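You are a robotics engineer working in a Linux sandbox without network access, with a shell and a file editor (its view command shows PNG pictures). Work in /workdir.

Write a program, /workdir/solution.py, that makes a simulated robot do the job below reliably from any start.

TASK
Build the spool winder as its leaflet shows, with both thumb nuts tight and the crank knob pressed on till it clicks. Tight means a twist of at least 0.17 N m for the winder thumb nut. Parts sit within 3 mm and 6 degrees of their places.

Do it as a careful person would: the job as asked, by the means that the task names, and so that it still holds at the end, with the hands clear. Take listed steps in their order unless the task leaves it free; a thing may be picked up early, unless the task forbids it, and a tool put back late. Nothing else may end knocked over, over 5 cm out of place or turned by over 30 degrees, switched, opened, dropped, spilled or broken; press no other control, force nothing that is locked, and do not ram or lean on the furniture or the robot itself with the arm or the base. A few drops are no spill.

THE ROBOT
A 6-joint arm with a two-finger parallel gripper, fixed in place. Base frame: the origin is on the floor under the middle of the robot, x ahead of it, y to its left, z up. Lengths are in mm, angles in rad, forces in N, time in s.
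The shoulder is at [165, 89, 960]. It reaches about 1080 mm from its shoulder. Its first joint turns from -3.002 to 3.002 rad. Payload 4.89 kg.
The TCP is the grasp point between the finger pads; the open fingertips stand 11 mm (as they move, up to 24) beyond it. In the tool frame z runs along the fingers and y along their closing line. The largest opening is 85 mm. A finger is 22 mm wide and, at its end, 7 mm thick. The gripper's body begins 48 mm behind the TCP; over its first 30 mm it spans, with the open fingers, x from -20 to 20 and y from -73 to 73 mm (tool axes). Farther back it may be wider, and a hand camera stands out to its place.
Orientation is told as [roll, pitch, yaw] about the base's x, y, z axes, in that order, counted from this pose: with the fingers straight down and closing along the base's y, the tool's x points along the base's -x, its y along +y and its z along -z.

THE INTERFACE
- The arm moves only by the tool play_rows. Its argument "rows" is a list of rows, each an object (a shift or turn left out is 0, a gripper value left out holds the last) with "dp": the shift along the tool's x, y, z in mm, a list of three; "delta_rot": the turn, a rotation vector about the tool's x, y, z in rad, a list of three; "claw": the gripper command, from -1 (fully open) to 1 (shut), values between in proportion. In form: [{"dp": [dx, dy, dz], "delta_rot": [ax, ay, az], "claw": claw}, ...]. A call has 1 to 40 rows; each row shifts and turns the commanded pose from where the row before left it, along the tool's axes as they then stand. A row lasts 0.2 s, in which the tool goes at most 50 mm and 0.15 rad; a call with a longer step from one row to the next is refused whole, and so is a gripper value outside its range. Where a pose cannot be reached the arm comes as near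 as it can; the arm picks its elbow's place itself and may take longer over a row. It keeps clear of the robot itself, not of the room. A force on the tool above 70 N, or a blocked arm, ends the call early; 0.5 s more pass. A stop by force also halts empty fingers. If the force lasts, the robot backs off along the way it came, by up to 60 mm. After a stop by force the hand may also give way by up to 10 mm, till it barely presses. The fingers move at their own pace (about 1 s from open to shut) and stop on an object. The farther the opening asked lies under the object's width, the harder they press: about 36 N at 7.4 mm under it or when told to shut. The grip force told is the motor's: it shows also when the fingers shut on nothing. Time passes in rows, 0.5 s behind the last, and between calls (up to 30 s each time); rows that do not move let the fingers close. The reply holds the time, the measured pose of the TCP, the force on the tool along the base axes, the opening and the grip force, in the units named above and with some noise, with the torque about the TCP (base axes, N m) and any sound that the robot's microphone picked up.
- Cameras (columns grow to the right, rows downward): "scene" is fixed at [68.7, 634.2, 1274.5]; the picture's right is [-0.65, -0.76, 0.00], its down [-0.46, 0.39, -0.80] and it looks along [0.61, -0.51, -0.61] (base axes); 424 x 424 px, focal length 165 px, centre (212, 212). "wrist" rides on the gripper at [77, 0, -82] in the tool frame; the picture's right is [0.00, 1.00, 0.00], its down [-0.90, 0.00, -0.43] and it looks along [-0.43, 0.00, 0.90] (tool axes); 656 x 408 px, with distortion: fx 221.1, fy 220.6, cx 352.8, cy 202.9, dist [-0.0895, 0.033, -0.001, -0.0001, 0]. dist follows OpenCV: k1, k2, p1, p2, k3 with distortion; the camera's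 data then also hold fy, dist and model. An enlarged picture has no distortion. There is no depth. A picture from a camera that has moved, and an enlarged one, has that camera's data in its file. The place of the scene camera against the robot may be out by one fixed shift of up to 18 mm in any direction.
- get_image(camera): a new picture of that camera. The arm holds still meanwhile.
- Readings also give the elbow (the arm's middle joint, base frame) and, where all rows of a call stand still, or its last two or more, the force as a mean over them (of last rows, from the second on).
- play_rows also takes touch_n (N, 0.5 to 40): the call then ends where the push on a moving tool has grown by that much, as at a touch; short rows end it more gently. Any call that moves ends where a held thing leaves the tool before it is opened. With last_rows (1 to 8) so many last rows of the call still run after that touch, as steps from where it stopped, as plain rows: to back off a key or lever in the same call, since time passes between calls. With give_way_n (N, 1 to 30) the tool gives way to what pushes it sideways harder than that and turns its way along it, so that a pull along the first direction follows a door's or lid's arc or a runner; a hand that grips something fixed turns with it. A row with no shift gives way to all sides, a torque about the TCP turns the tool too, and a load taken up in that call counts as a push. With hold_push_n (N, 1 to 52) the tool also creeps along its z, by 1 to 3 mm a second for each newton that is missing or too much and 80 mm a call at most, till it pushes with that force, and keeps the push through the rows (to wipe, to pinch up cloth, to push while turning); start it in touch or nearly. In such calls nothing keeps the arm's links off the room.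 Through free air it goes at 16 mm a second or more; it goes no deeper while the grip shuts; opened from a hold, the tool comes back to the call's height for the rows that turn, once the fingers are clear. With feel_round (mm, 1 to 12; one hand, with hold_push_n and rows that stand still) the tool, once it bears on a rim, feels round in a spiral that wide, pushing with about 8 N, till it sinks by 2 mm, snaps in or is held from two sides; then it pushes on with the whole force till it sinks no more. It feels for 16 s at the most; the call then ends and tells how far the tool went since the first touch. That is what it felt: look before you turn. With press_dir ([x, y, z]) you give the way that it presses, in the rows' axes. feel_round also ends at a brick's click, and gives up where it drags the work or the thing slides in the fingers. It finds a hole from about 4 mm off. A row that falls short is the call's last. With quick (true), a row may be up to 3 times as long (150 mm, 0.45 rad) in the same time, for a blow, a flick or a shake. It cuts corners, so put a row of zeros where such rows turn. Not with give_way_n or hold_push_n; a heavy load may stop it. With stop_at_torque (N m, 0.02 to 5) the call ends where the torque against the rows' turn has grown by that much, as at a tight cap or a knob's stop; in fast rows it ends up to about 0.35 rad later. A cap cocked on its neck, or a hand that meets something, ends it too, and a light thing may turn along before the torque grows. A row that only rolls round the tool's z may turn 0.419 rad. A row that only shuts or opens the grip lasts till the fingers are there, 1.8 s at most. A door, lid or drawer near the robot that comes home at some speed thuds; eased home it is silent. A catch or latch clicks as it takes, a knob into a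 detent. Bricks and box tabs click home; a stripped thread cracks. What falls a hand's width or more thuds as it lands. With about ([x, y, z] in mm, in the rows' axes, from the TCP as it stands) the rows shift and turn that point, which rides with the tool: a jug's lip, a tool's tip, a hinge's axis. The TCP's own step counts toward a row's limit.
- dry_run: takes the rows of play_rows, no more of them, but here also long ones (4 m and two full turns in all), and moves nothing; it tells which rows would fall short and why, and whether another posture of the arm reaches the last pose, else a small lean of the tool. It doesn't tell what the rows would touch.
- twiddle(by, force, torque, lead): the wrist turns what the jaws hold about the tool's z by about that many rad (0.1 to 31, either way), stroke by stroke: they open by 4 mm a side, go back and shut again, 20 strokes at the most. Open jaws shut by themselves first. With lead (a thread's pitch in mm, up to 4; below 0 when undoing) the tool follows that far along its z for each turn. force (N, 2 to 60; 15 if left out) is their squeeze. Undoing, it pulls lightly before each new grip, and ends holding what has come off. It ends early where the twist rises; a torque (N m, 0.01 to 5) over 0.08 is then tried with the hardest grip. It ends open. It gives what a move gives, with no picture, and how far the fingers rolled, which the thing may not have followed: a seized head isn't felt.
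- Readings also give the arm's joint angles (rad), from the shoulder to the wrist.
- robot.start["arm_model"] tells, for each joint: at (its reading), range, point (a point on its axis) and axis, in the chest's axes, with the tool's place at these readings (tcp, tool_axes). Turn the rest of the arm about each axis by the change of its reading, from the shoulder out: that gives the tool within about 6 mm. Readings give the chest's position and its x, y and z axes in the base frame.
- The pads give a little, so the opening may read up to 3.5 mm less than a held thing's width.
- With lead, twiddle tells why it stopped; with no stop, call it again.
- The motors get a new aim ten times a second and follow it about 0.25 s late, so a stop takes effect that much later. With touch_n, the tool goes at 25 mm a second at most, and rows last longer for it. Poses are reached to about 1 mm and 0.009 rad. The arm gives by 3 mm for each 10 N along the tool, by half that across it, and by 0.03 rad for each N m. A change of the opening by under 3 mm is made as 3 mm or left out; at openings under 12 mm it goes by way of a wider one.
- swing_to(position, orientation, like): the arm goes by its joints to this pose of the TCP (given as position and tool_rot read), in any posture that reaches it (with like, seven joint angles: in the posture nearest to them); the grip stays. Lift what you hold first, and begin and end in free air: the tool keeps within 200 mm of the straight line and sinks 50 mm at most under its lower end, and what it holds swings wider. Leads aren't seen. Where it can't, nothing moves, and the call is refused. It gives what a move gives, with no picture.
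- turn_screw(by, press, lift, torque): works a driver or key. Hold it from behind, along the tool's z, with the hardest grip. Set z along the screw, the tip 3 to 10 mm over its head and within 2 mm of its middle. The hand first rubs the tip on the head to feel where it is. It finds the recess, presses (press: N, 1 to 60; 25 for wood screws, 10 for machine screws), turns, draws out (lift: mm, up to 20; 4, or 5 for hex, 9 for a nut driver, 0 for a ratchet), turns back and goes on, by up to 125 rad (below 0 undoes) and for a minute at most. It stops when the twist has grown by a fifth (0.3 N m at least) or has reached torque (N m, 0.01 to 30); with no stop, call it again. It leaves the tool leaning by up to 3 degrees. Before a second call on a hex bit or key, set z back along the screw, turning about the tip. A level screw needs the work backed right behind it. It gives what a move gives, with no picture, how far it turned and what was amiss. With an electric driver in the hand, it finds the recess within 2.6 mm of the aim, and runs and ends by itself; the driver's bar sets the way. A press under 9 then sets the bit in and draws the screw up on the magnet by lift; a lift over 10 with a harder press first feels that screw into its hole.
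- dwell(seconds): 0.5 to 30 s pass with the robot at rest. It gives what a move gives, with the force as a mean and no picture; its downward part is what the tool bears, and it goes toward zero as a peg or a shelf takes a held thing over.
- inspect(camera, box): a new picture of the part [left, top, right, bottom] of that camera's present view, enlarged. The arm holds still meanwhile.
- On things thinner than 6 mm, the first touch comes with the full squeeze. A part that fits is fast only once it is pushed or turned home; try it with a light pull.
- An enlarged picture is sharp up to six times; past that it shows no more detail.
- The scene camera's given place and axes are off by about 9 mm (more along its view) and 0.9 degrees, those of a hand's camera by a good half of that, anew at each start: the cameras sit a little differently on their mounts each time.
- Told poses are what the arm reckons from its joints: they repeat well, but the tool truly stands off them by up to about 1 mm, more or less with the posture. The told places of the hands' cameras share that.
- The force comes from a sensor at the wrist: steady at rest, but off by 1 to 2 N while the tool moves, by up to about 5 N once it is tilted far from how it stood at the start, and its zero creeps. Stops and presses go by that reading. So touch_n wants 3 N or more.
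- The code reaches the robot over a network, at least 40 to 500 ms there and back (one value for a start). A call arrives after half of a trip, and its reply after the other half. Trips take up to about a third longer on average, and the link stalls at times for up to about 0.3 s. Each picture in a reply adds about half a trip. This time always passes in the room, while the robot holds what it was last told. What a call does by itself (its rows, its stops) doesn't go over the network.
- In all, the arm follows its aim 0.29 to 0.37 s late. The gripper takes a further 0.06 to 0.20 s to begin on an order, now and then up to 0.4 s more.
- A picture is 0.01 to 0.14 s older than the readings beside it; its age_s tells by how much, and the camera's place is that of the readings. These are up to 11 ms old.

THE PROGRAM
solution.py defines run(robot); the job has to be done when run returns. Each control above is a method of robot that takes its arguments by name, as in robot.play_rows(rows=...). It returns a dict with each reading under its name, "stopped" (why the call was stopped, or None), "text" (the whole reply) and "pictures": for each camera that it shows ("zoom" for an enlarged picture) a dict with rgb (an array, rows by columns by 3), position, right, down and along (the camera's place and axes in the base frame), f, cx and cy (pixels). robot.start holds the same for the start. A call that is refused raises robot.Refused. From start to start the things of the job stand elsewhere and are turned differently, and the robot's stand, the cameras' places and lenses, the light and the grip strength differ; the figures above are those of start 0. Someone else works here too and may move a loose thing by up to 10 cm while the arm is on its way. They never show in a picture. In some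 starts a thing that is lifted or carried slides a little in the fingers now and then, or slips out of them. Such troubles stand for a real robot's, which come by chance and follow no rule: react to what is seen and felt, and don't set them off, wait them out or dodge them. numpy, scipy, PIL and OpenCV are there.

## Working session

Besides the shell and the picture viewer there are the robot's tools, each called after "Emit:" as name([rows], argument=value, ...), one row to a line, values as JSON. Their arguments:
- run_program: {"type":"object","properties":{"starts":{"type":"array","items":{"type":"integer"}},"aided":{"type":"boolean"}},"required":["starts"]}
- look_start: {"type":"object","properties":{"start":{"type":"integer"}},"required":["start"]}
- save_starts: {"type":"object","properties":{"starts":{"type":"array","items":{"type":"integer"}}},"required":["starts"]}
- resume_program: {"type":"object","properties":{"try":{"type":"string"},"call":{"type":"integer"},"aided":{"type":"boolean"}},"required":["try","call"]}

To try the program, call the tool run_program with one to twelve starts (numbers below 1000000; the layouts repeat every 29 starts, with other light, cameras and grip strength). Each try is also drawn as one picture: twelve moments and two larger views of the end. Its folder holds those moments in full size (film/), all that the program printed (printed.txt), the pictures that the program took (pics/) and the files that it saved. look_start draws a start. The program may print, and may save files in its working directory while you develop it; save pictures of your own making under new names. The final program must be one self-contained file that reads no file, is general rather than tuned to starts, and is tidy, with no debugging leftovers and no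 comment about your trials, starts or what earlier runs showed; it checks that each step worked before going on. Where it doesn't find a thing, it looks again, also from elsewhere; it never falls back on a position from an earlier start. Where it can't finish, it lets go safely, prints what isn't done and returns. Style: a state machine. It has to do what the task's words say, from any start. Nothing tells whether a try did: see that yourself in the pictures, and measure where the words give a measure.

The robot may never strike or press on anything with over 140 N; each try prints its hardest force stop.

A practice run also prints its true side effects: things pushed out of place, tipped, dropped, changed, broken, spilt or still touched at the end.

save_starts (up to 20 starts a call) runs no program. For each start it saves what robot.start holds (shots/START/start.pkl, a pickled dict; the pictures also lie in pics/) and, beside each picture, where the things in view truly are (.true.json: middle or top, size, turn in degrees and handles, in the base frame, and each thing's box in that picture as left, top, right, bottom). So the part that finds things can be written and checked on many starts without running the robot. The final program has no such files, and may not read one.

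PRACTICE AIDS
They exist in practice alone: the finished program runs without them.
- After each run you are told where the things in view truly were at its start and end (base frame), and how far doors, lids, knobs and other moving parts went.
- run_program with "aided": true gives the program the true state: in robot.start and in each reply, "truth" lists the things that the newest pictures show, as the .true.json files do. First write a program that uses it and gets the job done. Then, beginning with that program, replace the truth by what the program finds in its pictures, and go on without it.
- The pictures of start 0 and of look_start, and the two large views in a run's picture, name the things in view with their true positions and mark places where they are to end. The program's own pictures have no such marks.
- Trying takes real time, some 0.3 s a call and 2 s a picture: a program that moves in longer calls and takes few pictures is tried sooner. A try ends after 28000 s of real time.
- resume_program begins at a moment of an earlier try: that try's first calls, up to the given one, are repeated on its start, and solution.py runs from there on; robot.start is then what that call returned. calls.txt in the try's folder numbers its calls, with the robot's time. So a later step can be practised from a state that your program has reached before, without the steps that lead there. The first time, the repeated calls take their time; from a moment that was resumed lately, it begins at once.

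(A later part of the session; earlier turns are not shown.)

```bash
cd /workdir && cat dev/p9_hand.py && cat /tmp/snap.py | head -80 && cat dev/snap_clean.py
```

```text
# ----------------------------------------------------------------------------- handling the parts

GOOD_TWIST, LEAST_TWIST = 0.26, 0.22    # N m that a nut should bear, and has to; the task asks for 0.17


class Hand:
    """Picks a part up, carries it and fits it."""

    def __init__(self, gauge):
        self.gauge, self.pilot, self.arm, self.world = gauge, gauge.pilot, gauge.arm, gauge.world
        self.part = self.held = self.plan = self.goal = None

    @property
    def holding(self):
        return self.part is not None and -5.0 < self.arm.opening - self.plan.hold.width < 2.5

    @property
    def gap(self):
        """How far the held part stands above its goal."""
        return (self.arm.pose @ self.held).p[2] - self.goal.p[2]

    def check_grip(self):
        if not self.holding:
            raise Setback("the fingers read %.0f mm: they do not hold the %s" % (self.arm.opening, self.part.kind.name))

    def pick(self, part, plan):
        arm, kind, tool = self.arm, part.kind, plan.pick.tool
        part.pose, part.fallen = tool @ plan.held, True
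        terrain, fingers = self.world.terrain(), tool.apply(hand_points(round(plan.pick.opening))[0])
        rise = 12.0 - min(terrain.hand_gap(tool, plan.pick.opening, terrain.ROOMY),
                          fingers[:, 2].min() - part.pose.apply(kind.points)[:, 2].max())
        self.pilot.travel(tool.shifted(UP * rise), terrain, opening=plan.pick.opening)
        if not self.gauge.last_look(part):
            raise Setback("the %s is no longer where it was measured" % kind.name)
        tool = part.pose @ plan.held.inverse()
        arm.settle(tool.shifted(UP * rise))
        if arm.move(tool, step=4.0, touch_n=6.0, rest=1) and arm.pose.p[2] > tool.p[2] + 1.5:
            raise Setback("the fingers met something %.0f mm above the grip" % (arm.pose.p[2] - tool.p[2]))
        if kind.width < THIN and part.pose.tilt > 1.0:
            arm.move(tool.shifted(UP * -2.0), step=0.5, touch_n=3.0)
        self.part, self.plan, self.held = part, plan, plan.held
        arm.set_opening(0.0)
        SHOW(arm, "grip")
        self.check_grip()
        self.held = self.centred(arm.pose.inverse() @ part.pose)
        self.pilot.go(arm.line(arm.aim, arm.aim.shifted(UP * 18.0), 6.0))
        self.check_grip()

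    def centred(self, held):
        """The pose that the closing pads give the part: midway between them."""
        if self.plan.hold.by_ends:
            return held.shifted(vec(0.0, -held.apply(self.part.kind.centre)[1], 0.0))
        point = held.p + held.axis * ((self.plan.hold.grip - held.p) @ held.axis)
        held = held.turned(swing_between(held.axis, held.axis * vec(1, 0, 1)), point).shifted(vec(0.0, -point[1], 0.0))
        if self.part.kind is BRIDGE:
            held = held.spun(-wrap(np.arctan2(-held.R[1, 0], held.R[1, 1]), np.pi))
        return held

    def carry(self, height):
        """Brings the part to this height over its goal, allowing for what it has slid in the fingers."""
        kind = self.part.kind
        self.goal = self.plan.goal
        over = self.goal.shifted(UP * (height + 12.0))
        self.pilot.travel(over @ self.held.inverse(), self.world.terrain(self.part), load=self.held.apply(kind.points))
        self.check_grip()
        self.held = self.gauge.in_hand(kind, self.held, self.plan.hold.grip)
        self.aim(height)

    def aim(self, height):
        self.arm.settle(self.goal.shifted(UP * height) @ self.held.inverse())
        self.check_grip()
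        LOG("aim", (self.world.kit.R.T @ ((self.arm.pose @ self.held).p - self.goal.p)).round(2))

    def lower(self, gap, force, step=1.5):
        """Goes down till the part stands at this gap or bears with this force."""
        self.arm.move(self.arm.aim.shifted(UP * (gap - self.gap)), step=step, touch_n=force)
        SHOW(self.arm, "lower gap %.1f" % self.gap)
        self.check_grip()

    def bear_down(self, poses, force, **options):
        """Follows the poses while the held part is kept pressed down with this force."""
        self.arm.follow(poses, hold_push_n=force, press_dir=(self.arm.aim.R.T @ -UP).tolist(), **options)
        self.arm.aim = self.arm.pose
        SHOW(self.arm, "bear gap %.1f" % self.gap)
        self.check_grip()

    def twisted(self, angle, centre=None):
        """The way of the tool that turns the held part about the vertical through its foot or the centre."""
        centre = (self.arm.pose @ self.held).p if centre is None else centre
        count = int(np.ceil(abs(angle) / 0.06))
        return [self.arm.aim.turned(UP * angle * k / count, centre) for k in range(1, count + 1)]

    def swing(self, angle, centre):
        """Turns the held, seated part, with the gears under it, about this centre."""
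        self.arm.follow(self.twisted(angle, centre), rest=1, touch_n=15.0)
        SHOW(self.arm, "swing %.2f" % angle)

    def slide_home(self, travel):
        """Lowers the part over its peg or into its hole. Where it bears on the rim, it is tried
        at places round about, and at last slid round under a push.
        """
        end, over = self.plan.place.drop or -1.5, self.arm.aim
        self.lower(end, 6.0)
        if self.gap > travel - 3.0:
            self.lower(end, 12.0, step=1.0)
        for radius, angle in (*grid([1.4], SPINS[::4]), *grid([2.8], SPINS[::2])):
            if self.gap > travel - 3.0:
                self.pilot.go([self.arm.aim.shifted(UP * 3.5)])
                self.arm.settle(Pose(vec(*over.p[:2], self.arm.aim.p[2]) + radius * heading(angle), over.R))
                self.lower(end, 7.0)
        if self.gap > travel - 3.0:
            self.pilot.go([self.arm.aim.shifted(UP * 3.5), Pose(vec(*over.p[:2], self.arm.aim.p[2] + 2.0), over.R)])
            self.bear_down([self.arm.aim] * 4, 9.0, feel_round=7.0)
            if self.gap > travel - 3.0:
                raise Setback("the %s does not find its way in" % self.part.kind.name)
            self.lower(end, 6.0)

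    def fit_loose(self, travel):
        """A part that catches on a shoulder on its way down is moved in a small circle under a light push."""
        self.slide_home(travel)
        drop = self.plan.place.drop
        for radius in (0.0, 1.0, 1.5):
            if self.gap > drop + 1.5 and radius:
                middle = self.arm.aim
                self.bear_down([middle.shifted(radius * heading(k * np.pi / 6)) for k in range(13)] + [middle], 4.0)
            if self.gap > drop + 1.5:
                self.lower(drop - 4.0, 12.0, step=1.0)

    def fit_gear(self, travel):
        """Where the teeth meet those of its neighbour, the gear is lifted and turned a little."""
        self.slide_home(travel)
        for angle in (0.1, 0.1, -0.3, -0.1):
            if self.gap < 1.5:
                break
            self.pilot.go([self.arm.aim.shifted(UP * 3.0)])
            self.pilot.go(self.twisted(angle))
            self.goal = self.goal.spun(angle)
            self.lower(-1.5, 6.0)

    def fit_pin(self, travel):
        self.slide_home(travel)
        self.lower(-6.0, 14.0, step=0.7)

    def fit_crank(self, travel):
        self.fit_loose(travel)
        angle = wrap(bearing(self.world.kit.R[:, 0]) - bearing(self.goal.R[:, 0]))
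        if self.gap < 2.5 and abs(angle) > 0.05:
            self.swing(angle, self.goal.p)
            self.goal = self.goal.spun(angle)

    def fit_hub(self, travel):
        """The hub's square socket is hidden: it is turned to and fro under a light push till it begins to sink."""
        self.lower(-1.5, 5.0)
        way, top = np.sign(self.arm.kin.solve(self.arm.pose)[1]) or 1.0, self.gap
        for angle in [0.18] * 10 + [-0.18] * 12 + [0.18] * 2:
            if self.gap < top - 1.0 or self.gap < travel - 2.0:
                self.lower(-2.5, 12.0, step=1.0)
                if self.gap < travel - 8.0:
                    return
                top = self.gap
            self.bear_down(self.twisted(angle * way), 3.0)
        raise Setback("the hub does not sink onto its square")

    def fit_knob(self, travel):
        self.slide_home(travel)
        if not self.arm.clicks:
            self.lower(-12.0, 30.0, step=0.7)

    def fingers_to(self, tool, opening):
        """Brings the empty fingers down to a pose at a seated part."""
        self.pilot.travel(tool.shifted(UP * 25.0), self.world.terrain(), opening=opening)
        if self.arm.move(tool, step=3.0, touch_n=6.0, rest=1) and self.arm.pose.p[2] > tool.p[2] + 1.5:
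            raise Setback("the fingers met something on their way down")
        self.arm.settle(tool)

    def run_down(self, tool, height):
        """Screws the nut down from this height till it stops; the tool's pose is for the seated nut."""
        for _ in range(6):
            self.arm.settle(tool.shifted(UP * height))
            stopped = self.arm.twiddle(by=31.0, force=15.0, torque=0.25, lead=1.0)
            SHOW(self.arm, "twiddle from %.1f to %.1f" % (height, self.arm.pose.p[2] - tool.p[2]))
            height = max(height - 2.5, 0.0)
            if stopped:
                return
        raise Setback("the nut turns without coming tight")

    def tighten(self, tool):
        """Turns the nut on in small steps with the hardest grip. Returns the twist that it has borne twice."""
        arm, opening, twists = self.arm, self.arm.opening, [0.0, 0.0]
        for _ in range(4):
            arm.settle(tool.turned(UP * 0.45, tool.p))
            rest, steps = arm.twist, 0
            arm.set_opening(0.0)
            while steps < 18 and sorted(twists)[-2] < GOOD_TWIST:
                self.pilot.go([arm.aim.turned(-UP * 0.05, tool.p)])
                twists, steps = twists + [arm.twist - rest], steps + 1
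            arm.set_opening(opening)
            LOG("twists", np.round(twists[-steps:], 2).tolist(), "rest", rest)
            if sorted(twists)[-2] >= GOOD_TWIST:
                break
        return sorted(twists)[-2]

    def press(self, tool):
        """Pushes down on a part with the shut fingertips; the tool's pose is for the first touch."""
        self.fingers_to(tool.shifted(UP * 8.0), 0.0)
        self.arm.move(tool.shifted(UP * -18.0), step=0.7, touch_n=38.0)
        SHOW(self.arm, "press")

    def push(self, tool, shift):
        """Slides a part before the shut fingertips. Returns how far they went."""
        self.fingers_to(tool, 0.0)
        self.arm.move(tool.shifted(shift), step=5.0, touch_n=10.0)
        SHOW(self.arm, "push")
        length = (self.arm.pose.p - tool.p) @ unit(shift)
        self.withdraw(30.0)
        return length

    def drag(self, tool, shift):
        """Sets the shut fingertips on a part and moves them aside under a light push."""
        arm = self.arm
        self.fingers_to(tool.shifted(UP * 3.0), 0.0)
        arm.follow([arm.aim] * 5 + arm.line(arm.aim, arm.aim.shifted(shift), 2.0), hold_push_n=4.0)
        SHOW(arm, "drag %.0f dz %.1f" % (norm(shift), arm.pose.p[2] - tool.p[2]))
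        arm.aim = arm.pose
        self.withdraw(30.0)

    def wind(self, tool, angle, centre):
        """Takes the seated knob with the tool at this pose and turns the crank by it."""
        self.fingers_to(tool, KNOB.width + 12.0)
        self.arm.set_opening(0.0)
        self.swing(angle, centre)
        self.arm.set_opening(KNOB.width + 12.0)

    def withdraw(self, height=15.0):
        self.pilot.go(self.arm.line(self.arm.aim, self.arm.aim.shifted(UP * height), 5.0))

    def set_down(self):
        self.lower(self.plan.place.drop or -4.0, 4.0)

    def put_back(self):
        """Returns the held part to where it was taken from."""
        self.goal, self.plan.place = self.part.pose, self.plan.pick
        self.pilot.travel(self.goal.shifted(UP * 50.0) @ self.held.inverse(), self.world.terrain(self.part),
                          load=self.held.apply(self.part.kind.points))
        self.set_down()
        self.release()
        self.withdraw()

    def let_go(self):
        self.part = None
        self.arm.set_opening(self.plan.pick.opening)
        self.withdraw()

    def release(self):
        part = self.part
        part.pose = (self.arm.pose @ self.held).shifted(-UP * min(self.gap, self.plan.place.drop))
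        part.fallen = part.pose.tilt > 0.3
        self.arm.set_opening(self.plan.place.opening)
        self.part = None

SNAP=b'gASVVnYAAAAAAAB9lCiMBHN0ZXCUSxKMBGNhbGyUTVIDjANraXSUjBZudW1weS5fY29yZS5tdWx0aWFycmF5lIwMX3JlY29uc3RydWN0lJOUjAVudW1weZSMB25kYXJyYXmUk5RLAIWUQwFilIeUUpQoSwFLA4WUaAeMBWR0eXBllJOUjAJmOJSJiIeUUpQoSwOMATyUTk5OSv////9K/////0sAdJRiiUMY9weN1911eECgrdJ4ekyCQAOJ+iSw44dAlHSUYmgGaAlLAIWUaAuHlFKUKEsBSwNLA4aUaBOJQ0inOtqK///vP43l4AWepUU/AAAAAAAAAACN5eAFnqVFv6c62or//+8/AAAAAAAAAAAAAAAAAAAAAAAAAAAAAAAAAAAAAAAA8D+UdJRihpSMAW2UaAZoCUsAhZRoC4eUUpQoSwFLA4WUaBCMAmY4lImIh5RSlChLA2gUTk5OSv////9K/////0sAdJRiiUMYy0O08izK6T/prwgUUzUBQIejMURjdsu/lHSUYmgGaAlLAIWUaAuHlFKUKEsBSwNLA4aUaCaJQ0jA4Clb4//vP0QRLyAx9j4/ytwTI/5RdT/GZI8JhP0/v1CFuDj2/+8/AhBmpdexaD/g/spTeVB1v4ymL6AVt2i//026D9r/7z+UdJRihpSMBWdhaW5zlGgGaAlLAIWUaAuHlFKUKEsBSwOFlGgmiUMY32W1bvJw8D/8Ih2dd7bwP2GDTA1+p/E/lHSUYowFcGFydHOUXZQoKIwEYXhsZZRoBmgJSwCFlGgLh5RSlChLAUsDhZRoE4lDGHa4DpSFvnNAn1T6Ob1OgkAnAWZWJ4OHQJR0lGJoBmgJSwCFlGgLh5RSlChLAUsDSwOGlGgTiUNIi0fkQJzs7j9iqDJgrHPQvzTVibv6+XO/Jev74N9z0D/V0o+LquzuP5/Ms2tW/WA/ht7P1RMfcT82ViHVc7Bqvw1UZ4zi/+8/lHSUYoaUiIh0lChoOmgGaAlLAIWUaAuHlFKUKEsBSwOFlGgTiUMYsBg1f7dOd0DmjN4E60+CQCFvy2cxg4dAlHSUYmgGaAlLAIWUaAuHlFKUKEsBSwNLA4aUaBOJQ0gveLH58f/vP+WDth9zgzu/80WHXPDCbb+C74Virrk7P59ay/v+/+8/tUvJUq8hTT9LYtEJJ8JtP3NrTCSHLk2/5oDXVPH/7z+UdJRihpSIiHSUKGg6aAZoCUsAhZRoC4eUUpQoSwFLA4WUaBOJQxiGWwm8Q+J6QAuFnhT0T4JAbTK+rTiFh0CUdJRiaAZoCUsAhZRoC4eUUpQoSwFLA0sDhpRoE4lDSIGJmy0t5+4/WG8RHgCd0D+lYTraq0pYvw1+hvgHndC/tpUP0Czn7j8Mc6rDOHtUvwOd+adxJFI/KAxOzsAVWj/mkm0O/P/vP5R0lGKGlIiIdJQoaDpoBmgJSwCFlGgLh5RSlChLAUsDhZRoE4lDGCDC3ddxiH1A/kZpNrFPgkBYv6CtyYSHQJR0lGJoBmgJSwCFlGgLh5RSlChLAUsDSwOGlGgTiUNILQa4W/r/7z97H5vNkH1OPyXDjTLpZ2G/4SHN8yGXTr9KSCLu/P/vP+ALWeY3fle/XPGfNhtlYT9dYrqRhYZXP+FiNhz5/+8/lHSUYoaUiIh0lCiMCmd1aWRlIHBvc3SUaAZoCUsAhZRoC4eUUpQoSwFLA4WUaBOJQxhT6mFtHQt4QGvEOhtNGYRAFyyWkfyPh0CUdJRiaAZoCUsAhZRoC4eUUpQoSwFLA0sDhpRoE4lDSFl6aOa0tus/c9psGDf/37+vAdVSN37RvgLOp5A1/98/tZGjjbO26z9OvMu7t+lTP/mxlPntykO/gvfOwaNHUb+OHnhz/v/vP5R0lGKGlIiIdJQojAZicmlkZ2WUaAZoCUsAhZRoC4eUUpQoSwFLA4WUaBOJQxgGJ86nmX54QF2WTJqbTIJAlwoy/W7yiECUdJRiaAZoCUsAhZRoC4eUUpQoSwFLA0sDhpRoE4lDSJFfFFj1/+8/NMiIb9RpZD9gXFtIg0lgv1edz0dImmS/khUquWn/7z/ga6gXS/iHvwaZn/gMDGA/YWtwOuL6hz/WrwA2bP/vP5R0lGKGlIiIdJQojAVjcmFua5RoBmgJSwCFlGgLh5RSlChLAUsDhZRoE4lDGIYQ70y5sHNAnzIfjFNOgkBHafDM/VaJQJR0lGJoBmgJSwCFlGgLh5RSlChLAUsDSwOGlGgTiUNI7ox6yPH47z9uKe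35qoCGv6AagHKjfKQ/c98g/zAVhz++wF5tSf/vP24UhRFeGny/taiY/0xypL8E6CClEO19P9QBNxQ/+e8/lHSUYoaUiIh0lCiMCmNyYW5rIGdlYXKUaAZoCUsAhZRoC4eUUpQoSwFLA4WUaBOJQxh9WrpHcbFzQK6Y2fUqUoJASz4W1Ennh0CUdJRiaAZoCUsAhZRoC4eUUpQoSwFLA0sDhpRoE4lDSMWT5tnI/+8/TURC4Lgvfb+uq6ySVhlWPzb1VUoEN30/gDLTBq7/7z+bNBof3GZ1v4gRzuT0fFW/lNVQt81wdT8n9/x24f/vP5R0lGKGlIiIdJQojAtkb3VibGUgZ2VhcpRoBmgJSwCFlGgLh5RSlChLAUsDhZRoE4lDGHBohBIyT< truncated 24728 characters >O9T3Ajlq0FhCYhVsHTUyqaXLHj47+7OnMYQH0FWpA8iRazQRj8Ic7xaw7qGdYqpBWIB5NDegezkXfT4T7JoaUhohiRsgMaoaqeD3osEhPLVoNCvIPYdZEVHrbJv7dY7cGY1hvgIon0QX8SyNvpumuOVGlZcp9jVAGItEAsg4R1IuYtumdTdun8gwwUajKw+jR+UrwZHnOGVAGJi18BXfPRr+rTGkDn/71uWCKIBxDdBdsIcr9aw4jrF7j4ECS0QCSAn9g5EVj9mXfTQyVmxNCQlVIoLmBhdfRo/fhE/BoZLQKyCtbAURq3C9igJHtYumJQYMuv/faGIZW109zO3k8awjt7FdYrpIcjv312Y1fiVBZAzeweiJ23tJaFGECtjrWoakho6SgIIuTBGUr/Gjx88HhwYoYLlfooS217rg4eNK01IDPH/vjkrYlkb3b9ZT2NY7gcvrlMMy0zCpHinZ8VTAPlo70AO8y66zmGFlyz3NA1ZjgNlQm7d8sOI0dTeC5BrbqD/+pXOVPN4sP9pBcv9FGVfy+fs1bY/wKSPJMYlhvh/36wWsayN/nAzzvFKDSuuU0xHCcNL1Y6/VQ0BJLwDKXfRn2Qv6e9bGpIetFiiRTKMUdXmC5DOfWLb/FDblWqmrwaBVLAmfVzI2gKzdr3vZniufUNiiKYgoVuyKm/WN9MYlr99+ybfxysBJGzK6fyuHA0gX+wdiJy0zbro2/kmr5CGrMUH9droYZgDo6vvXoD80uV2/kg101cDwlog0/lUkt4WluBh/yYfQ8Z9CiJFLGujuy8tD9IY1t5+XKeYHyUMmzq7sKtTvqzYOxA9aRteEkoEyTYJhzRkPSz00pZI+DrDzyNGUL+9ANHPs5QUzumeDwr/UyQN8mRS3tWVVkO5JGTciljaRl9ZDXO8WsNK6xTTUcKv8VJAN24F+O8r36wHknfR0wnecEPR0pCNsFBYWiKhnMoPJEZSf3TQw3RNqidYRZr4MRBkkWLxVbbLPur/JxqTCKIBZE7erK+mMSz/zWUv38drASRdKuvKrTJ7ByInbbMu+gufhGSXFEMa8jAcNPHCOAcJMUZTPxSw4ibGcJhBywnxOBzTV/1OSlMF4w0WnY9Zt0SaIIthjldrWHGdYnaU0AWQdCm5O7eS7TvL50IX/fWrV6mM5S+5h4OKm+Ggos9F4jwHFSyMpJ4XsPJN8OEwnK8lvD+Nx6mZvup/Y6WdtI3PZGgAmZI364tpDOtRWqeYHSX0AeTj+fkHI/eUXUbS0TLWr3TS1l4SagQplLGehYPutXDQ3aUiG+s20DFrr9D5ocSI6W0Bq3SJympX0st0H2Ndq8301QD4i5sY1kafjnO8WsNK6xSfZ110FzI+nJ29N2f+qvJFXsbqxDyvnbSNXXSZw3p7mJWxdh1NQ6wZIqyiahWs25UVO2CotRc/upOA1F3CDbUr+RboPsIyS8n01ZDRJshUmOPVGlZcp5gfJfQBxAUP9xtdnb5/LxGk02Ws38Uu+qn++GkjRMtY+5aGWDNErizqz6TlxPTQMYpaxQ9pgPz7Irv6BRR6R/3bt//ifM3nL7F2JTUE9+nVs6J0z4eL3p2aSmNYK2txnWJ2lFADiKQD5tiHkLNCGatD87yhi64R5KxcxnruSBpizRBPfyjDmVt66BhFLeLH+T9vQpW48SsuoLCPeixc+egRp2tS7Uo+uu6DK7sk6J4PG/dTN5HGsO6mdYrZUUKb4z2WVEC5//+xRJD6MtY/BxCb/JM5rA9SxjrWH0MtY73QNMSaIc5TSYqtguUCCN9rMIKarzCRBORqAcQyDo0cP+ICCh9CJPX4oYWrz9l8zUVWu5JPrfvEyi67LbrnwyXN8drtqZV8H28eQN4dye9wdfj2SJ+GZGWsr2nN4j/FD+2i+zks/wNZLmO9emVpiDZDdqWo6o+E6JnbBX4wMZKarTB5JzuwrhBAsoxDI8e3uIDCh5CfsXAl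H9YwX3N+nteuXmrnUndp0z0fMmNpDMv96IV1ivlRQgsg8de35wd79XGhlLE+xjLW938fEbQuujxXvLRGiH6XsQCmaYg2Q/b1TZJVsKwvxxAvRk+TFyBHWsEKAaTt4PEryzg0cnyNCyh8CPmeCldWbg7TNR+y2pUM3z/b1ls+dM+HTRjD8osXF/J9vHkAOUzlI88P9urbkKyMpWsWO1HC+pWXVItlrLchjlkz5LkeCdEztys8Q8eoavwC5M3b9Ai4zU+oJh4/soxDI8fnuIDCh5D/QuEqfssL0zXpFnXYguo32D2yOjPd82ESalhxnWJ2lNACyKvXqX3tHfgIoq8LpYyl87z+x/NbBzKQfCAwZsZnoYFvaUhohkhh1X401+jMYWQ16qBbBSsEkOaf0NTs+KGxI2QcGjnSAgofQr5UfDx1usZaH1a7kuVDW+FLHp/RITMWFi/m+3jzAOLCRRyfVT6CvCyXsdyPpy9hdeSRUqkzl33BsTTEspADmwvMv9tYbsxPJ0ZJfQFLLopaBSsEEPmEVgWQfL7qRyhNpYxDosZFtoDiUv9qXXnA/0Z4F1ofVruSK3CPHj7IawSUr4aHLl7M9/EWA4gLFwexY+3JX5Iy1qGUsU50zaIvYXVqS8Lv+jKWFFj1e45lITJYbq05qa2mRbx8u8FIqStgSQKypxWsEED0E1pfwirOV30LpamYcWjkiBsozqXnWdme9IVtT8OH1a7khujG/TjkQvlquIzFdYrZUUILIDvyECSbmH32TP/SQaGMJTOCHV3Tlr9MSgMemobotx172PoszXbQAcGoqitg1WSXdv4IWD+h5TnJtLvqW2p2fJbYETIOjRxxA8WZPP6qHI/00zUy5qLhw2pXsu/UH+1hRnIYpXWKd7Iuetim6J8S5i/2nm7r60IpY+k0lswI6iulTq5pqxgw1zREsxDdy2YZ8mZIQKiuYhQVClg6wmsVrBBA9BP6JR/jDZ3ywnzVZytNpYzDIsdptoDi7EPl8yxflhAWPqx25e8tuOzDHvny+Rw2+T7ePIC4n0EXL57t5BtD7C/t7qUylp8RPNVDmZ1d01b3wFXTEAkhthfa3rayGwEjrfAERBIQq2CFAHKi7wizdyCpU16Yr9LEQz5nIePQyHGcL6B4/75qPYSfrnmhoy17u1ntSi6G3l1iydCQyh+CLOQPQVwEefJ0u7CxsPZY3qenMpafEdRXSrpmp3Pxo37Bjn4vcj/Zp/HMLbt1gPwNunRArIIVAoh+Qj+mh4RWtsp2V6Vmx3lqN2aR4yguoJApq4r1dDJdI/ZjYVlrVy758MWrsOSU8tWQSQ9BUgB58EAiiAshhY3p+pessqVrFg/1lZLdGejwnujCgk/ppof1bNamI34APn6EBGRVd2nnb7jkE3qWHhLGslXcXXWRmh1nYdzRMg6NHIdxAUWYsiqvx9bpGlt0GgZbtHblkg9fvJolfAyn7CihBZD1+xsbEkG2aoWLTe4vbcbKlr0Q8XvaTrt16KzRg5B4mobd0Bh5OodvHZBQwUpvuPw7wnSO2j8gT9/ICvNV2ZxjzDg0cryOCyh0yqr+PI9O14j45jzUrlzy4YtX7IcYUlkXPWxTXF/Xx+ibhYux/i/Fypa9ENFDZx+6ceis6YP0QzuNyW0ajLq8A2IVrOwNl39HmB4S+gfkqSJcnK+yxOMoyzg0cryMCyh0yqr+PKhO14j05jzUrnzy4bIPvtsNq2IAkbPo+hjdpR4+CzU+qMTKlp8RLB8a6GQC0mIhlu5IoIAFZB0Qq2CFAKKf0PwctX9AHidSSvNVlngcZhmHRo6DuIBCp6yscCXRI87XPLEpzezNeahdueSDA2/DLAsgi0sSQSQRfrAhNcxVIxtOrLLlZwT1lZJeWr7odALSYiGvjH00KGDxY4qREjsg0kLP3nDJJzQ7R+276J/SRHxpvsoSj9dZxnFgPfHYIpcpq1i4yudramFMM3tzHmpXLvngwPQwiwFkbn7BPyVclkT4/vq61DCDrLIlL0R2XX4cL2V+7mgC8vtn84Mgmj3vVhSw+JqDEWMdkFDByt5w7RbOUUsXPb3IPS3NVx2G0lTKOKwlnrXI9a/61EOiRy3O12yGMc3im/PZcF2a4tUwswAye+fO3Lw+Rl+9t37PR4/lu1FW2drSV0q+QWcJiH/h2rkE5JdctG18kFCCh+/cPQ1PCHmCjlGlHRCrYGVvuPw7wuwYnKQgaSNQ3F11mJodLzV2WL6hkSNuoPAt8r19a3v4SlU+X/MwjGmW3pxr7YrkY8jZNsWZGQkh8ph1bdVHj6WlRZMqW35GcCteqnmbRng7tsTEpR9fmhxE1+xZOnecx8TIyypYIYDoJzQ/Ry01rA9xI2naXfU6NTsOnj/PMg6NHHEDxfa2TVn5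1EOiRzZfsxHGNItvzkPtqtf/DaHL9Cr6lAshs/aYVcYnFhcW5k2sbN27/0BfKdmlmvSGsFPxQ9OPi7ghujxxrsHDOnd00DHiZJPdVOENl3xCs3PU1kXPR3QPi/NVB1aaShmHRY4n2QKK7TBj5aNHPl+zHsY0fdmi8Oac2tVI8N9hHHmMLgeVdXxifu6OCZUteSHiL9XEU5nHp+87OsIr3Y/Plx8/lAtXqXGXv4wnfmC0jYUKVvaG6+Fmfo7auuj5KYS4u+ogNjusKhwzDo0ctXwBhdD1JIX5mrUwpmlli/zNOZ/IEeArWM5EfMy6LOMTd2ZnjFW25IWIXaoJCYhcyuxcAvLrh5Svzs9OQ/QoTZxr8Agv4zlwhlGnFazsDZf7hG7mpxishpVOsaXdVanZEarCIeOoWUc8tshr4a9L4aowXxPGNK1swZvzUTN200uPWaUjPTszPWW0suVnBNOpzK6M8P6W8pVPP04sepQnzmtWew0VV+nXET8wsgpvuPQTmp+jDjWs7BR03F21l5odoSpci7NU2hGPLfIwZbUp60kK8zXLFkc0eszz5nzUjIl0j0Ya0n58wtiaRR3OiqcyuzDCa91zl36cvNNzyuWJ802rvYaKq/RqiB8YXYU3XDI+mR4S7sQa1pvsCPTz4nxVSDxqWcbx0L6fxRZ5nLLyLzwK8zVLSxZHfPTwZQvenI+kdI/GBmInbpmJ8EIkXhrQDvrLTo/whvTj7PRYVu0e1E+cy9jHelZx1ZSZ+IFRlb/hWlrOz1E/jTUsa5dL2SrurgrdDks8Nh/lmb11xEOLPE1ZrZfmaxYWbExTcg9ftuDN+SiK8SM9yDP6QsSGs1x6/CiO8L5JI7wdSEAs/ZDylZ76qJ84t+w5q7jKU1fiB0ZWeMMln9DsHHUt1bCsXb6/X9hd9SQ1O6wqnDJ7+34WWuRxyko6jvl8zVwY09Tcw5ctaJ2PoCx+xIUgobLlZwRtOEv6c2mE9yiN8P5zAqLph3TPffpxYNGjMHEuYx+x4OqTaH3qSvzAyMo+oYv5LZ9Uw3puicfubr67qpaaHVYVzjL71dW0gSKbsrq3VpqvmQ1jmpZ7TNyi9zGKYvyoayf41kgcztIO+uM0wnvSqRFeST+se+7Tj4P93VS4SqnHSuzcLUkSbb0aKq4YWfETmp2jfhBrWDt6osPKVtnuqs3U7LCqcMrsV1ayDRTLacrKr2YvzNdMhzHNkHvc5NnHKGocP+yVUri1rB307TTC26E3hC79CMO7Lv3QNe1PtDCbJs4t6dCC64IlzfLUlfQDIyu8I0wPCddTDctHkN3w9jbfXfUwNTusKpwy+7vpcyYt8uWYjJTmaybDmGbMPahdjaJm8SMbzkojvLtphLcTCcjvn2l4962Ur2RLu0aPMHG+bElHqri67z1T+tSVn1qMKv2EZueoV7Malr/7JomHdcrj7qqN1OzQqnCW2dv3s7iAYikmI7qfJM7XTIQxTfkSR+4xqprEj3w4Kx/hTWdALv89AUnDu8faPffpR3ivFCbOl0LSoRXXGUmiWd6Okec+oRP5LZ9Uwwqvx59knfLCfNWajaIUM/v59Dmby6asFhdlPDPN14yHMU39EsfncISMZWKK0aP4Ed8Ohu65Sz/kyEcsXC2FsY/wMn56SpLoCVrnGHWFc9SLWQ1L7775xKOWOuWF+ao4ilLI7O+kz9lsNmXl/0X/xCPO19wIY5qUAEZM/r999v686iBT9+NHSD/i8O7eTjgyuLYaJ87nYtKhBVdJotnTBmTnqOeyGpZcDpXX41a2ynZXpWZHqApnmf1M+pxNZ1NW8q/m5xKyr6C9/S8A12pMvrEkccQqvf9IEaT78aN+eDfdGAyrEeZs7GMyFlwlieZ7D5A9JMxqWPL072E60HE/2121nJodoSqcZfZT6XM2mU1Z6b/KfpKR50c2Uu8r27+b3p+nCNL1+FE1vJtunIfVCDYjOBELrlJx5QcZ+F8IIFNZDcvuvqUDHfey3VXW7QiJx+xMIbO/nT5nE/mU1VToOPb6nxY9NKYj49nPRLz/sRzn8yyCjF3D/FVxePeldc99+qEnalPqYUmHFVz5KQYCH0AmshrWsj79W4/r4qRqtVyar5rLRlFSZn8rfc7GbxW+adJxhA2MZ2lpvD9o74NiBCku5+3O+w+XfqTh3TdxePfRg3ihdjakHiHpIPEASlIXPaYgmoRY4rFS2F01l5odcRTlVhY5wufsxs1CpZuOI+zwZdYWi/fP4/d9iyDF4yDdeX/+Kw3vHqXh3fxAbViNQNIBNDSW1bAkBZHX4zZntRzW5Bbnq6bzUZSbeeSI/6GFSRs6jpCGhl/ZGcUrtbHfMJtemU52df/V71/p8Eca3n1s3fO8H8NPLtBUqmFJCiKvx5ct8ViS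NblzpfmqycIoSnVmP1bUi38w9JH0WnAxLSlYlmppnHeaS1tu0nH0zu/f/f3r589wdzAN726H7vlyYR6Mn1ygKathaRs9fDG8ezeWrdKnejI1OxhFwd9I23azJWk6rZHeW6RvKrE50uH7H79d6uGCx/dvcvY8De/upuHdu1XvUQA0MJa10UNhWu9zzOnrjenifNU4oyj4SxY/5mKTTdps6+v37XlR9uai0Bzp5P3B3z7zcNHj23//ff3y+dNldvgjH97lvCDwV2IKkr8eD18Gp+PuqvGs2dHrv2UMFOt/ZHN+4a2R7pvK3nwXmiOdu3+uZStJPb746HFJ/AA6Q9voOp8vtedwn0PLVqX5ql7/3WLgyPzVVJrzW87eGoUIkl05js0RSz/S8O6HKw3vxrKVph6fLi8+fvx4TvwAOsMHEH21MWlj+mnl+q3xGwQO/At9fR7n/Bazt0YbGw8KO28LzRFJP9Lw7umVhnc19ZCylaYeFx/Pzz98OHtP/AA6I77aiM+E48p1Ho/jH+n2qzDnFyNIaII8yG5u5M0RvxA6De++i8O7P37+ajOCZB1zHzs09Tj/cOaCx+nJyTHxA+iI8GrDF7JC3hEaHr3+e8PAG8vm/LQNslTIMx7mmzpDXiIHaUL6EYd3v/737Xt7GUixY+6bHpJ6WPA4fnf09m2T+ate/1cGDBTbPRSfjdPwQOeEOb/QBlko9DnylWvWF9FTApZ+hO75xafPn798bef9oGUeqWOuTQ+Xekjm8e7o6O3hmzevX72sfv9BAgL8veztOJ8gdFIoYlkbJJ+zul8gO6A3/TXlJ0+34/Cuix8fzj9eXH765FsgTUpYv73Q9Egdc2t6nFrm4aLH61cuehw8p4AFdArvxtElWRtETsTEdx62cq0u93DRY2d3T9+eH707OX0vEUReEDZsgkjR6mdseqSOeWx6aOYhqYeLHvv7+3vEDwDoc7ENIo+NwjvzFVu5Vu59+OqVSz/2/eNzl4C4DEQiyMUnX8LyTZC6ABKKVt9j06PUMdemh888LPXY293d3dkhfgBAv7M2iEz52Z4r27hWN3vlu+f+8seeBJBDl4Ecn5z4Gd6LTxJB6rroqWj1X3wmmHfM86aHph57PnY8295++oT4AQD9Ti/ZTsQ9u/ML2VqsbCbLT+/60x/PJIC8ev3GRxAZ4vUlrE+fpYv+qxA9YtHqS/ZMMHXMC00PST12fOx46qJHrbbFAiwA6HPxRMyEHgWZ041rpcW8fqr3kZWw9vYPXry0CHISmiB+DW9sgvyW6PHtmxWtPuXPBE9j2arY9HCpx7aPHY8fu+Cx+ejhg9ICXuIHAPQbe2ykRwlndfFz6TCIn+rdeKglLO2BSAR5++5Y2+i+i/41tNGzJ+ZStLosPRMMZatC00PLVi52bG1tPnrknzDev58dAKGCBQB9ye6c2zRv3WFCP9V7776WsKwHcnAgO9zfSQTxXfTURv/540d85+GLVh/rnglq2arQ9Ahlq0c+eNjbE79DRQpYdEAAoI+NxWne8mF0WfO+piUs6YH4COK7IKEJ4rvooY0eC1cSPXzR6kPVM8FS0+NJKlv51EPfvvsNXEt00AGgz6Vp3kRmsmTNu5WwpAcSH4JYE8TeEkob/VsqXF1Y0ep99TPBQtOjVsvKVvd095ZsAF6YJ34AQL8L07xJ3G+ypCUs64HoQ/Tn2kYvviX8GgpXEj2kaHVS9Uyw1PTQ1COUrXT3r1wgkcs3xA8A6HM6zZuEjsi8lrCkBxIXYe1LBNG3hNZG9zUsndWVlocWrd69q3gmWN/0SGUruz0iFxD18g3xAwD63Fi2cU1msnTNu5awpAcSF/FaE0TfEmobXWpYWriS6GFFq7cVzwTrmx6pbGW3DyX1sMs3xA8A6HdjOe2IWAnrrh66tUMg1gQpvCWUGtbHULiKRas3Vc8E65oesWwVbq9r6qGXb3j/AQADRW8pawnLeiB6iNDa6MW3hFLD0sKVRI9QtHpV9UywrukRy1bW9LDUY0Iu3/D+HAAGjD4LCT2QeAg936dobXTrgpzFwlUsWr2oeiZYbnrEslVsemjqMX7zBtunAWAAjWkJK6zGkgMhxX2K2kaPXZBT3W7lUo/XVrR6XvVMsNz0iGWr1PSQ1IPMAwAGk5awtAdiB0IK+xTDW8LQBUmFq5cvtWi1X/lMsNT0SGWrvOlxg8wDAAZX6oHYgZB8n2J4Sxi7ID71OIzvPHzRarfymWCp6VEoW9H0AIChEFZj6YGQwj5Fa6OnLsjbWLiS6OGLVs8qnwkWmx5zhbIVTQ8AGA7SA7EDIYV9itZGT12QNKsrLQ896FH5TLDY9CjO6pJ5AMBwkB6IHggp7FMMbwlTFyTO6u5J9NCDHlXPBEtNj9KsLtEDAIaEHpm6PTWd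71MMbwmzLkic1ZWWhx302Kp4Jljf9KBsBQDDSA+EFPYpWhu90AUJs7rPJHrUtGj1qOKZYH3Tg7IVAAypsZuFfYrWRi91QWxWV1oeoWhVd9JjoarpQdkKAIaUbMOaKL8lLHZBbFb3iUSPULSqP+nBghIAoy5bNdjrv5VrkO9TtDZ6uQtis7o1Hz1i0arqpAdNDwCjbSxuOh+N339pn+KsvSUsdUF0VndLosfGhhWtKk960PQAMNLGbtqhpRGJH+ktobTRy12QfFbXBY91LVpVn/Sg6QFgpLn4IXdeRyd+yFtCiyDlLshWPqurLQ9ftKo+6UHTA8BI8/FjarTOq47FNnq5C/LwUT6rqy0PX7SqPulB0wPASCkc5/ufxY+ZkYofsY1e7oK4FCSf1ZWWhx70qH4m2Ot/DAC4TmPZbfAYP0Yr//DGKrogLoDcL8zq3o0HPXgmCACxX24d8xHsf6i6Loicti3O6saDHpz0AIAQL0LEGL35K1PugvgmiEmzuqFoxUkPALB6VaxYjdr7j0yhC6JNkPKs7qwVrTjpAQDaL5+JHfPRen9eknVB/FkpU5jV1aIVJz0AQOPHnVGbuGpkLC3EWlg0xVldKVpx0gMAiB8FaSHWnfmoMKs7fmNUszMAKGgvfoyVn4kMr7AQa/ZOVJzVHe5/fABoV5vxI3slcvPGkIcSOSs1PZMwqwsA9dqNH7eS8ZtDPqPl/zuZnEqY1QXQ53pSItIv27Oz05MT4zca/rHplYiOrg73GxFfwZq4XfgHZlYXQN/y17h78r0+S0CsNdzo35R9Hb893G/Ux27eHC8mXGQeAPpW4VdWD+KHS0BsNLVh/MjaAfmLwyFUDOY0PQD0s0LJpDfxw57GNYkfcRxJDHH8+F/9XmIA6E8yMzrZk+/1ITTYao6m8SM8h/CGPH4AwEDQ8DHdk+/1ITToG7kW8cOeYzvEDwDoAzIwOq1P1noVP3xa0fDPjvFD10EtLhI/AKAP6AytrszoWfzwS57aiB+yjvYu8QMA+oH8dvbhY6EHv5dj/uELWO3ED3+Ij/gBAP0gpgBLPYwf1kBvXb+6S/4BAH0i/XZu9Xu5CzOl2fyVDPC27J8L4gcA9IF240f+qq3D8cM/C7QHhC3nd+eZvwKA/tBO/Bgb09MUHX+hnlaThAUmjf8Oc8QPAOi55vFDy1U+80hP1DscP2xNYOMFioX9JTOj8P4cAAZB0/hhNSufeUyEJ+odjh+tk5rC/sSpod9/BQADonn80N/vPvOYnJqe7vg3//w0VHv722/3ZE8XAKBOih9LC3PlSxz2q9tnHtMzs7Md7zy0tSiwcD/qVhsJCwDgGuTxoy4BsdKRTzxc8Jhr9kq8i3+H+TrzdhIWAMA1yF7n1RewrHXtEw8fPO402XLYzb/FBq737wIAUNBG/EinN6anGr4SBwCMlnbyj3j6b9Lf4x4nfgAA2ogf2enxCX+Pm3PcAIA24kckwYPoAQD4n2y18uc/ZucWlhrEj0SDB9EDAEbcWNhqZevblyvjR4bgAQD4n8UGv9Vq0l+PWqw8rMG8LACgTGpTE7KXZHZugcMaAID2SG9cosfsHQ5rAADapYfPdasVhzUAAO2qOqvBYQ0AQCuVZzU4rAEAaKH6rEazQ4AAADQ8q0H6AQBoaqz6qsZN0g8AQDONrmoQPgAAAAAAAAAAAAAAAAAAAAAAAAAAAAAAAAAAAAAAAAAAAAAAAAAAAAAAAAAAAAAAAAAAAAAAAAAAAAAAAAAAAAAAAAAAAAAAAAAAAAAAAAAAAAAAAAAAAAAAAAAAAAAAAAAAAAAAAAAAAAAAAAAAAAAAAAAAAAAAAAAAAAAAAAAAAAAAAAAAAAAAAAAAAAAAAAAAAAAAAAAAAAAAAAAAAAAAAAAAAAAAAAAAAAAAAAAAAAAAAAAAAAAAAAAAQL/7PxyJp1mUjAVzdGFydJR9lCiMCWFybV9tb2RlbJR9lCiMAmF0lF2UKEc/6S7btZ3cHkc/xhKDkELYw0cAAAAAAAAAAEc/+VkMCtA9m0c//BnjABT4tkc/+SNuLrHEM0c/6TpTuOS4fGWMBXJhbmdllF2UKF2UKEfAB7yJ9AooeEdAB7yJ9AooeGVdlChHv/qHaews5GVHP/9GvOhTOxBlXZQoRwAAAAAAAAAARwAAAAAAAAAAZV2UKEc/od+5OJtSAEdABuYSg5BC2WVdlChHv/JuQ6p5u65HQBMPGp++dsllXZQoR8AHvIn0Cih4R0AHvIn0Cih4ZV2UKEfACG9EkSmIkEdACG9EkSmIkGVljAVwb2ludJRdlChdlChHQE4AAAAAAABHAAAAAAAAAABHAAAAAAAAAABlXZQoR8BC2ZmZmZmaR0BYWZmZmZmaRwAAAAAAAAAAZV2UKEfAQtmZmZmZ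mkdAWFmZmZmZmkcAAAAAAAAAAGVdlChHQFqgAAAAAABHQExMzMzMzM1HQHorMzMzMzNlXZQoR0B3qAAAAAAAR0B0mAAAAAAAR0B1pMzMzMzNZV2UKEdAcggAAAAAAEdAejGZmZmZmkdAdaTMzMzMzWVdlChHQHZxmZmZmZpHQH6eZmZmZmZHQG7GZmZmZmZlZYwEYXhpc5RdlChdlChHAAAAAAAAAABHAAAAAAAAAABHP/AAAAAAAABlXZQoR7/mqmTC+De1Rz/mlruYx+KCRwAAAAAAAAAAZV2UKEcAAAAAAAAAAEcAAAAAAAAAAEcAAAAAAAAAAGVdlChHv+aqZML4N7VHP+aWu5jH4oJHAAAAAAAAAABlXZQoRz/mqmTC+De1R7/mlruYx+KCRwAAAAAAAAAAZV2UKEe/5pa7mMfigke/5qpkwvg3tUc/Ojbi6xxDLWVdlChHvxo24uscQy1Hv0BiTdLxqfxHv/AAAAAAAABlZYwGc2xpZGVzlF2UKImJiYmJiYlljAN0Y3CUXZQoR0B2cZmZmZmaR0B+nMzMzMzNR0BaDMzMzMzNZYwJdG9vbF9heGVzlF2UKF2UKEe/8AAAAAAAAEc/VUyYXwb2lEc/Gjbi6xxDLWVdlChHP1VMmF8G9pRHP/AAAAAAAABHv0BiTdLxqfxlXZQoR78aNuLrHEMtR79AYk3S8an8R7/wAAAAAAAAZWV1jA5jaGVzdCBwb3NpdGlvbpRdlChHP7mZmZmZmZpHAAAAAAAAAABHQI4AAAAAAABljAhwaWN0dXJlc5R9lIwFd3Jpc3SUfZQojAhwb3NpdGlvbpRoBmgJSwCFlGgLh5RSlChLAUsDhZRoEIwCZjiUiYiHlFKUKEsDaBROTk5K/////0r/////SwB0lGKJQxjNzMzMzLRxQJqZmZmZqX5AZmZmZmbokUCUdJRijAVyaWdodJRoBmgJSwCFlGgLh5RSlChLAUsDhZRqmwEAAIlDGPyp8dJNYlA/AAAAAAAA8D9fB84ZUdpbv5R0lGKMBGRvd26UaAZoCUsAhZRoC4eUUpQoSwFLA4WUapsBAACJQxj/If32deDsPy1DHOviNhq/ayv2l92T2z+UdJRijAVhbG9uZ5RoBmgJSwCFlGgLh5RSlChLAUsDhZRqmwEAAIlDGGsr9pfdk9s//Knx0k1iYL//If32deDsv5R0lGKMAWaUR0BrozMzMzMzjAJjeJRHQHYMzMzMzM2MAmN5lEdAaVzMzMzMzYwCZnmUR0BrkzMzMzMzjARkaXN0lGgGaAlLAIWUaAuHlFKUKEsBSwWFlGqbAQAAiUMotvP91Hjptr9MN4lBYOWgP/yp8dJNYlC/LUMc6+I2Gr8AAAAAAAAAAJR0lGKMBW1vZGVslIwGcmFkaWFslIwFYWdlX3OURz+jdLxqfvnbdXN1dS4='

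def PATCH(b):
    def first():
        b.next_step()
        crank = b.steps[15].part; crank.pose = Pose(crank.pose.p, turn(UP * 0.8))
        b.part = next(p for p in b.world.parts if p.kind is KNOB)
        b.seat = b.sighted = b.part.pose = Pose(vec(*crank.pose.apply(CRANK.peg)[:2], b.world.kit.p[2] + 56.0), np.eye(3))
        b.arm.clicks = 1
        return b.fasten()
    b.find_kit = first
    check = b.check
    def checked():
        r = b.robot.get_image(camera='wrist'); print([(t['name'], t['centre'], t['yaw'], t['tilt'], t['foot_top_z']) for t in r['truth'] if t['name'] in ('winder crank', 'crank knob')])
        return check()
    b.check = checked
PATIENCE = 10
# usage: snap_clean.py CLEANRUN START DEVRUN STEP CALL -> /tmp/snap.py (parts from the dev run of the same layout, calibration from the clean run's pictures)
import sys,pickle,base64,json,re
exec(open('/workdir/dev/ov.py').read())
from PIL import Image
run,start,devrun,step,call=sys.argv[1:6]
D=pickle.load(open('/workdir/runs/%s/shots.pkl'%devrun,'rb')); S=[s for s in D['snaps'] if s['step']==int(step)][0]
fs=sorted(glob.glob('/workdir/runs/%s/pics/*zoom.png'%run),key=lambda f:int(re.findall(r'/(\d+)_',f)[-1]))
def load(f,m=Pose(np.zeros(3),np.eye(3)),g=np.ones(3)):
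    d=json.load(open(f[:-3]+'json')); d['rgb']=np.array(Image.open(f).convert('RGB')); return Picture(d,m,g,85)
kit=Pose(*S['kit']); gains=white_balance(load(fs[1]),kit)
sg=[(p,plate_holes_in(p,kit)) for p in (load(f,g=gains) for f in fs[2:9])]
m,kit2,r=adjust([s for s in sg if s[1] is not None],kit,kit.p[2]); print(len([s for s in sg if s[1] is not None]),m.p,kit2.p-kit.p,r)
st=pickle.load(open('/workdir/shots/%s/start.pkl'%start,'rb'))
S.update(call=int(call),m=(m.p,m.R),gains=gains,start={'arm_model':st['arm_model'],'chest position':st['chest position'],'pictures':{'wrist':{k:v for k,v in st['pictures']['wrist'].items() if k!='rgb'}}})
open('/tmp/snap.py','w').write('\nSNAP=%r\n'%base64.b64encode(pickle.dumps(S)))
```

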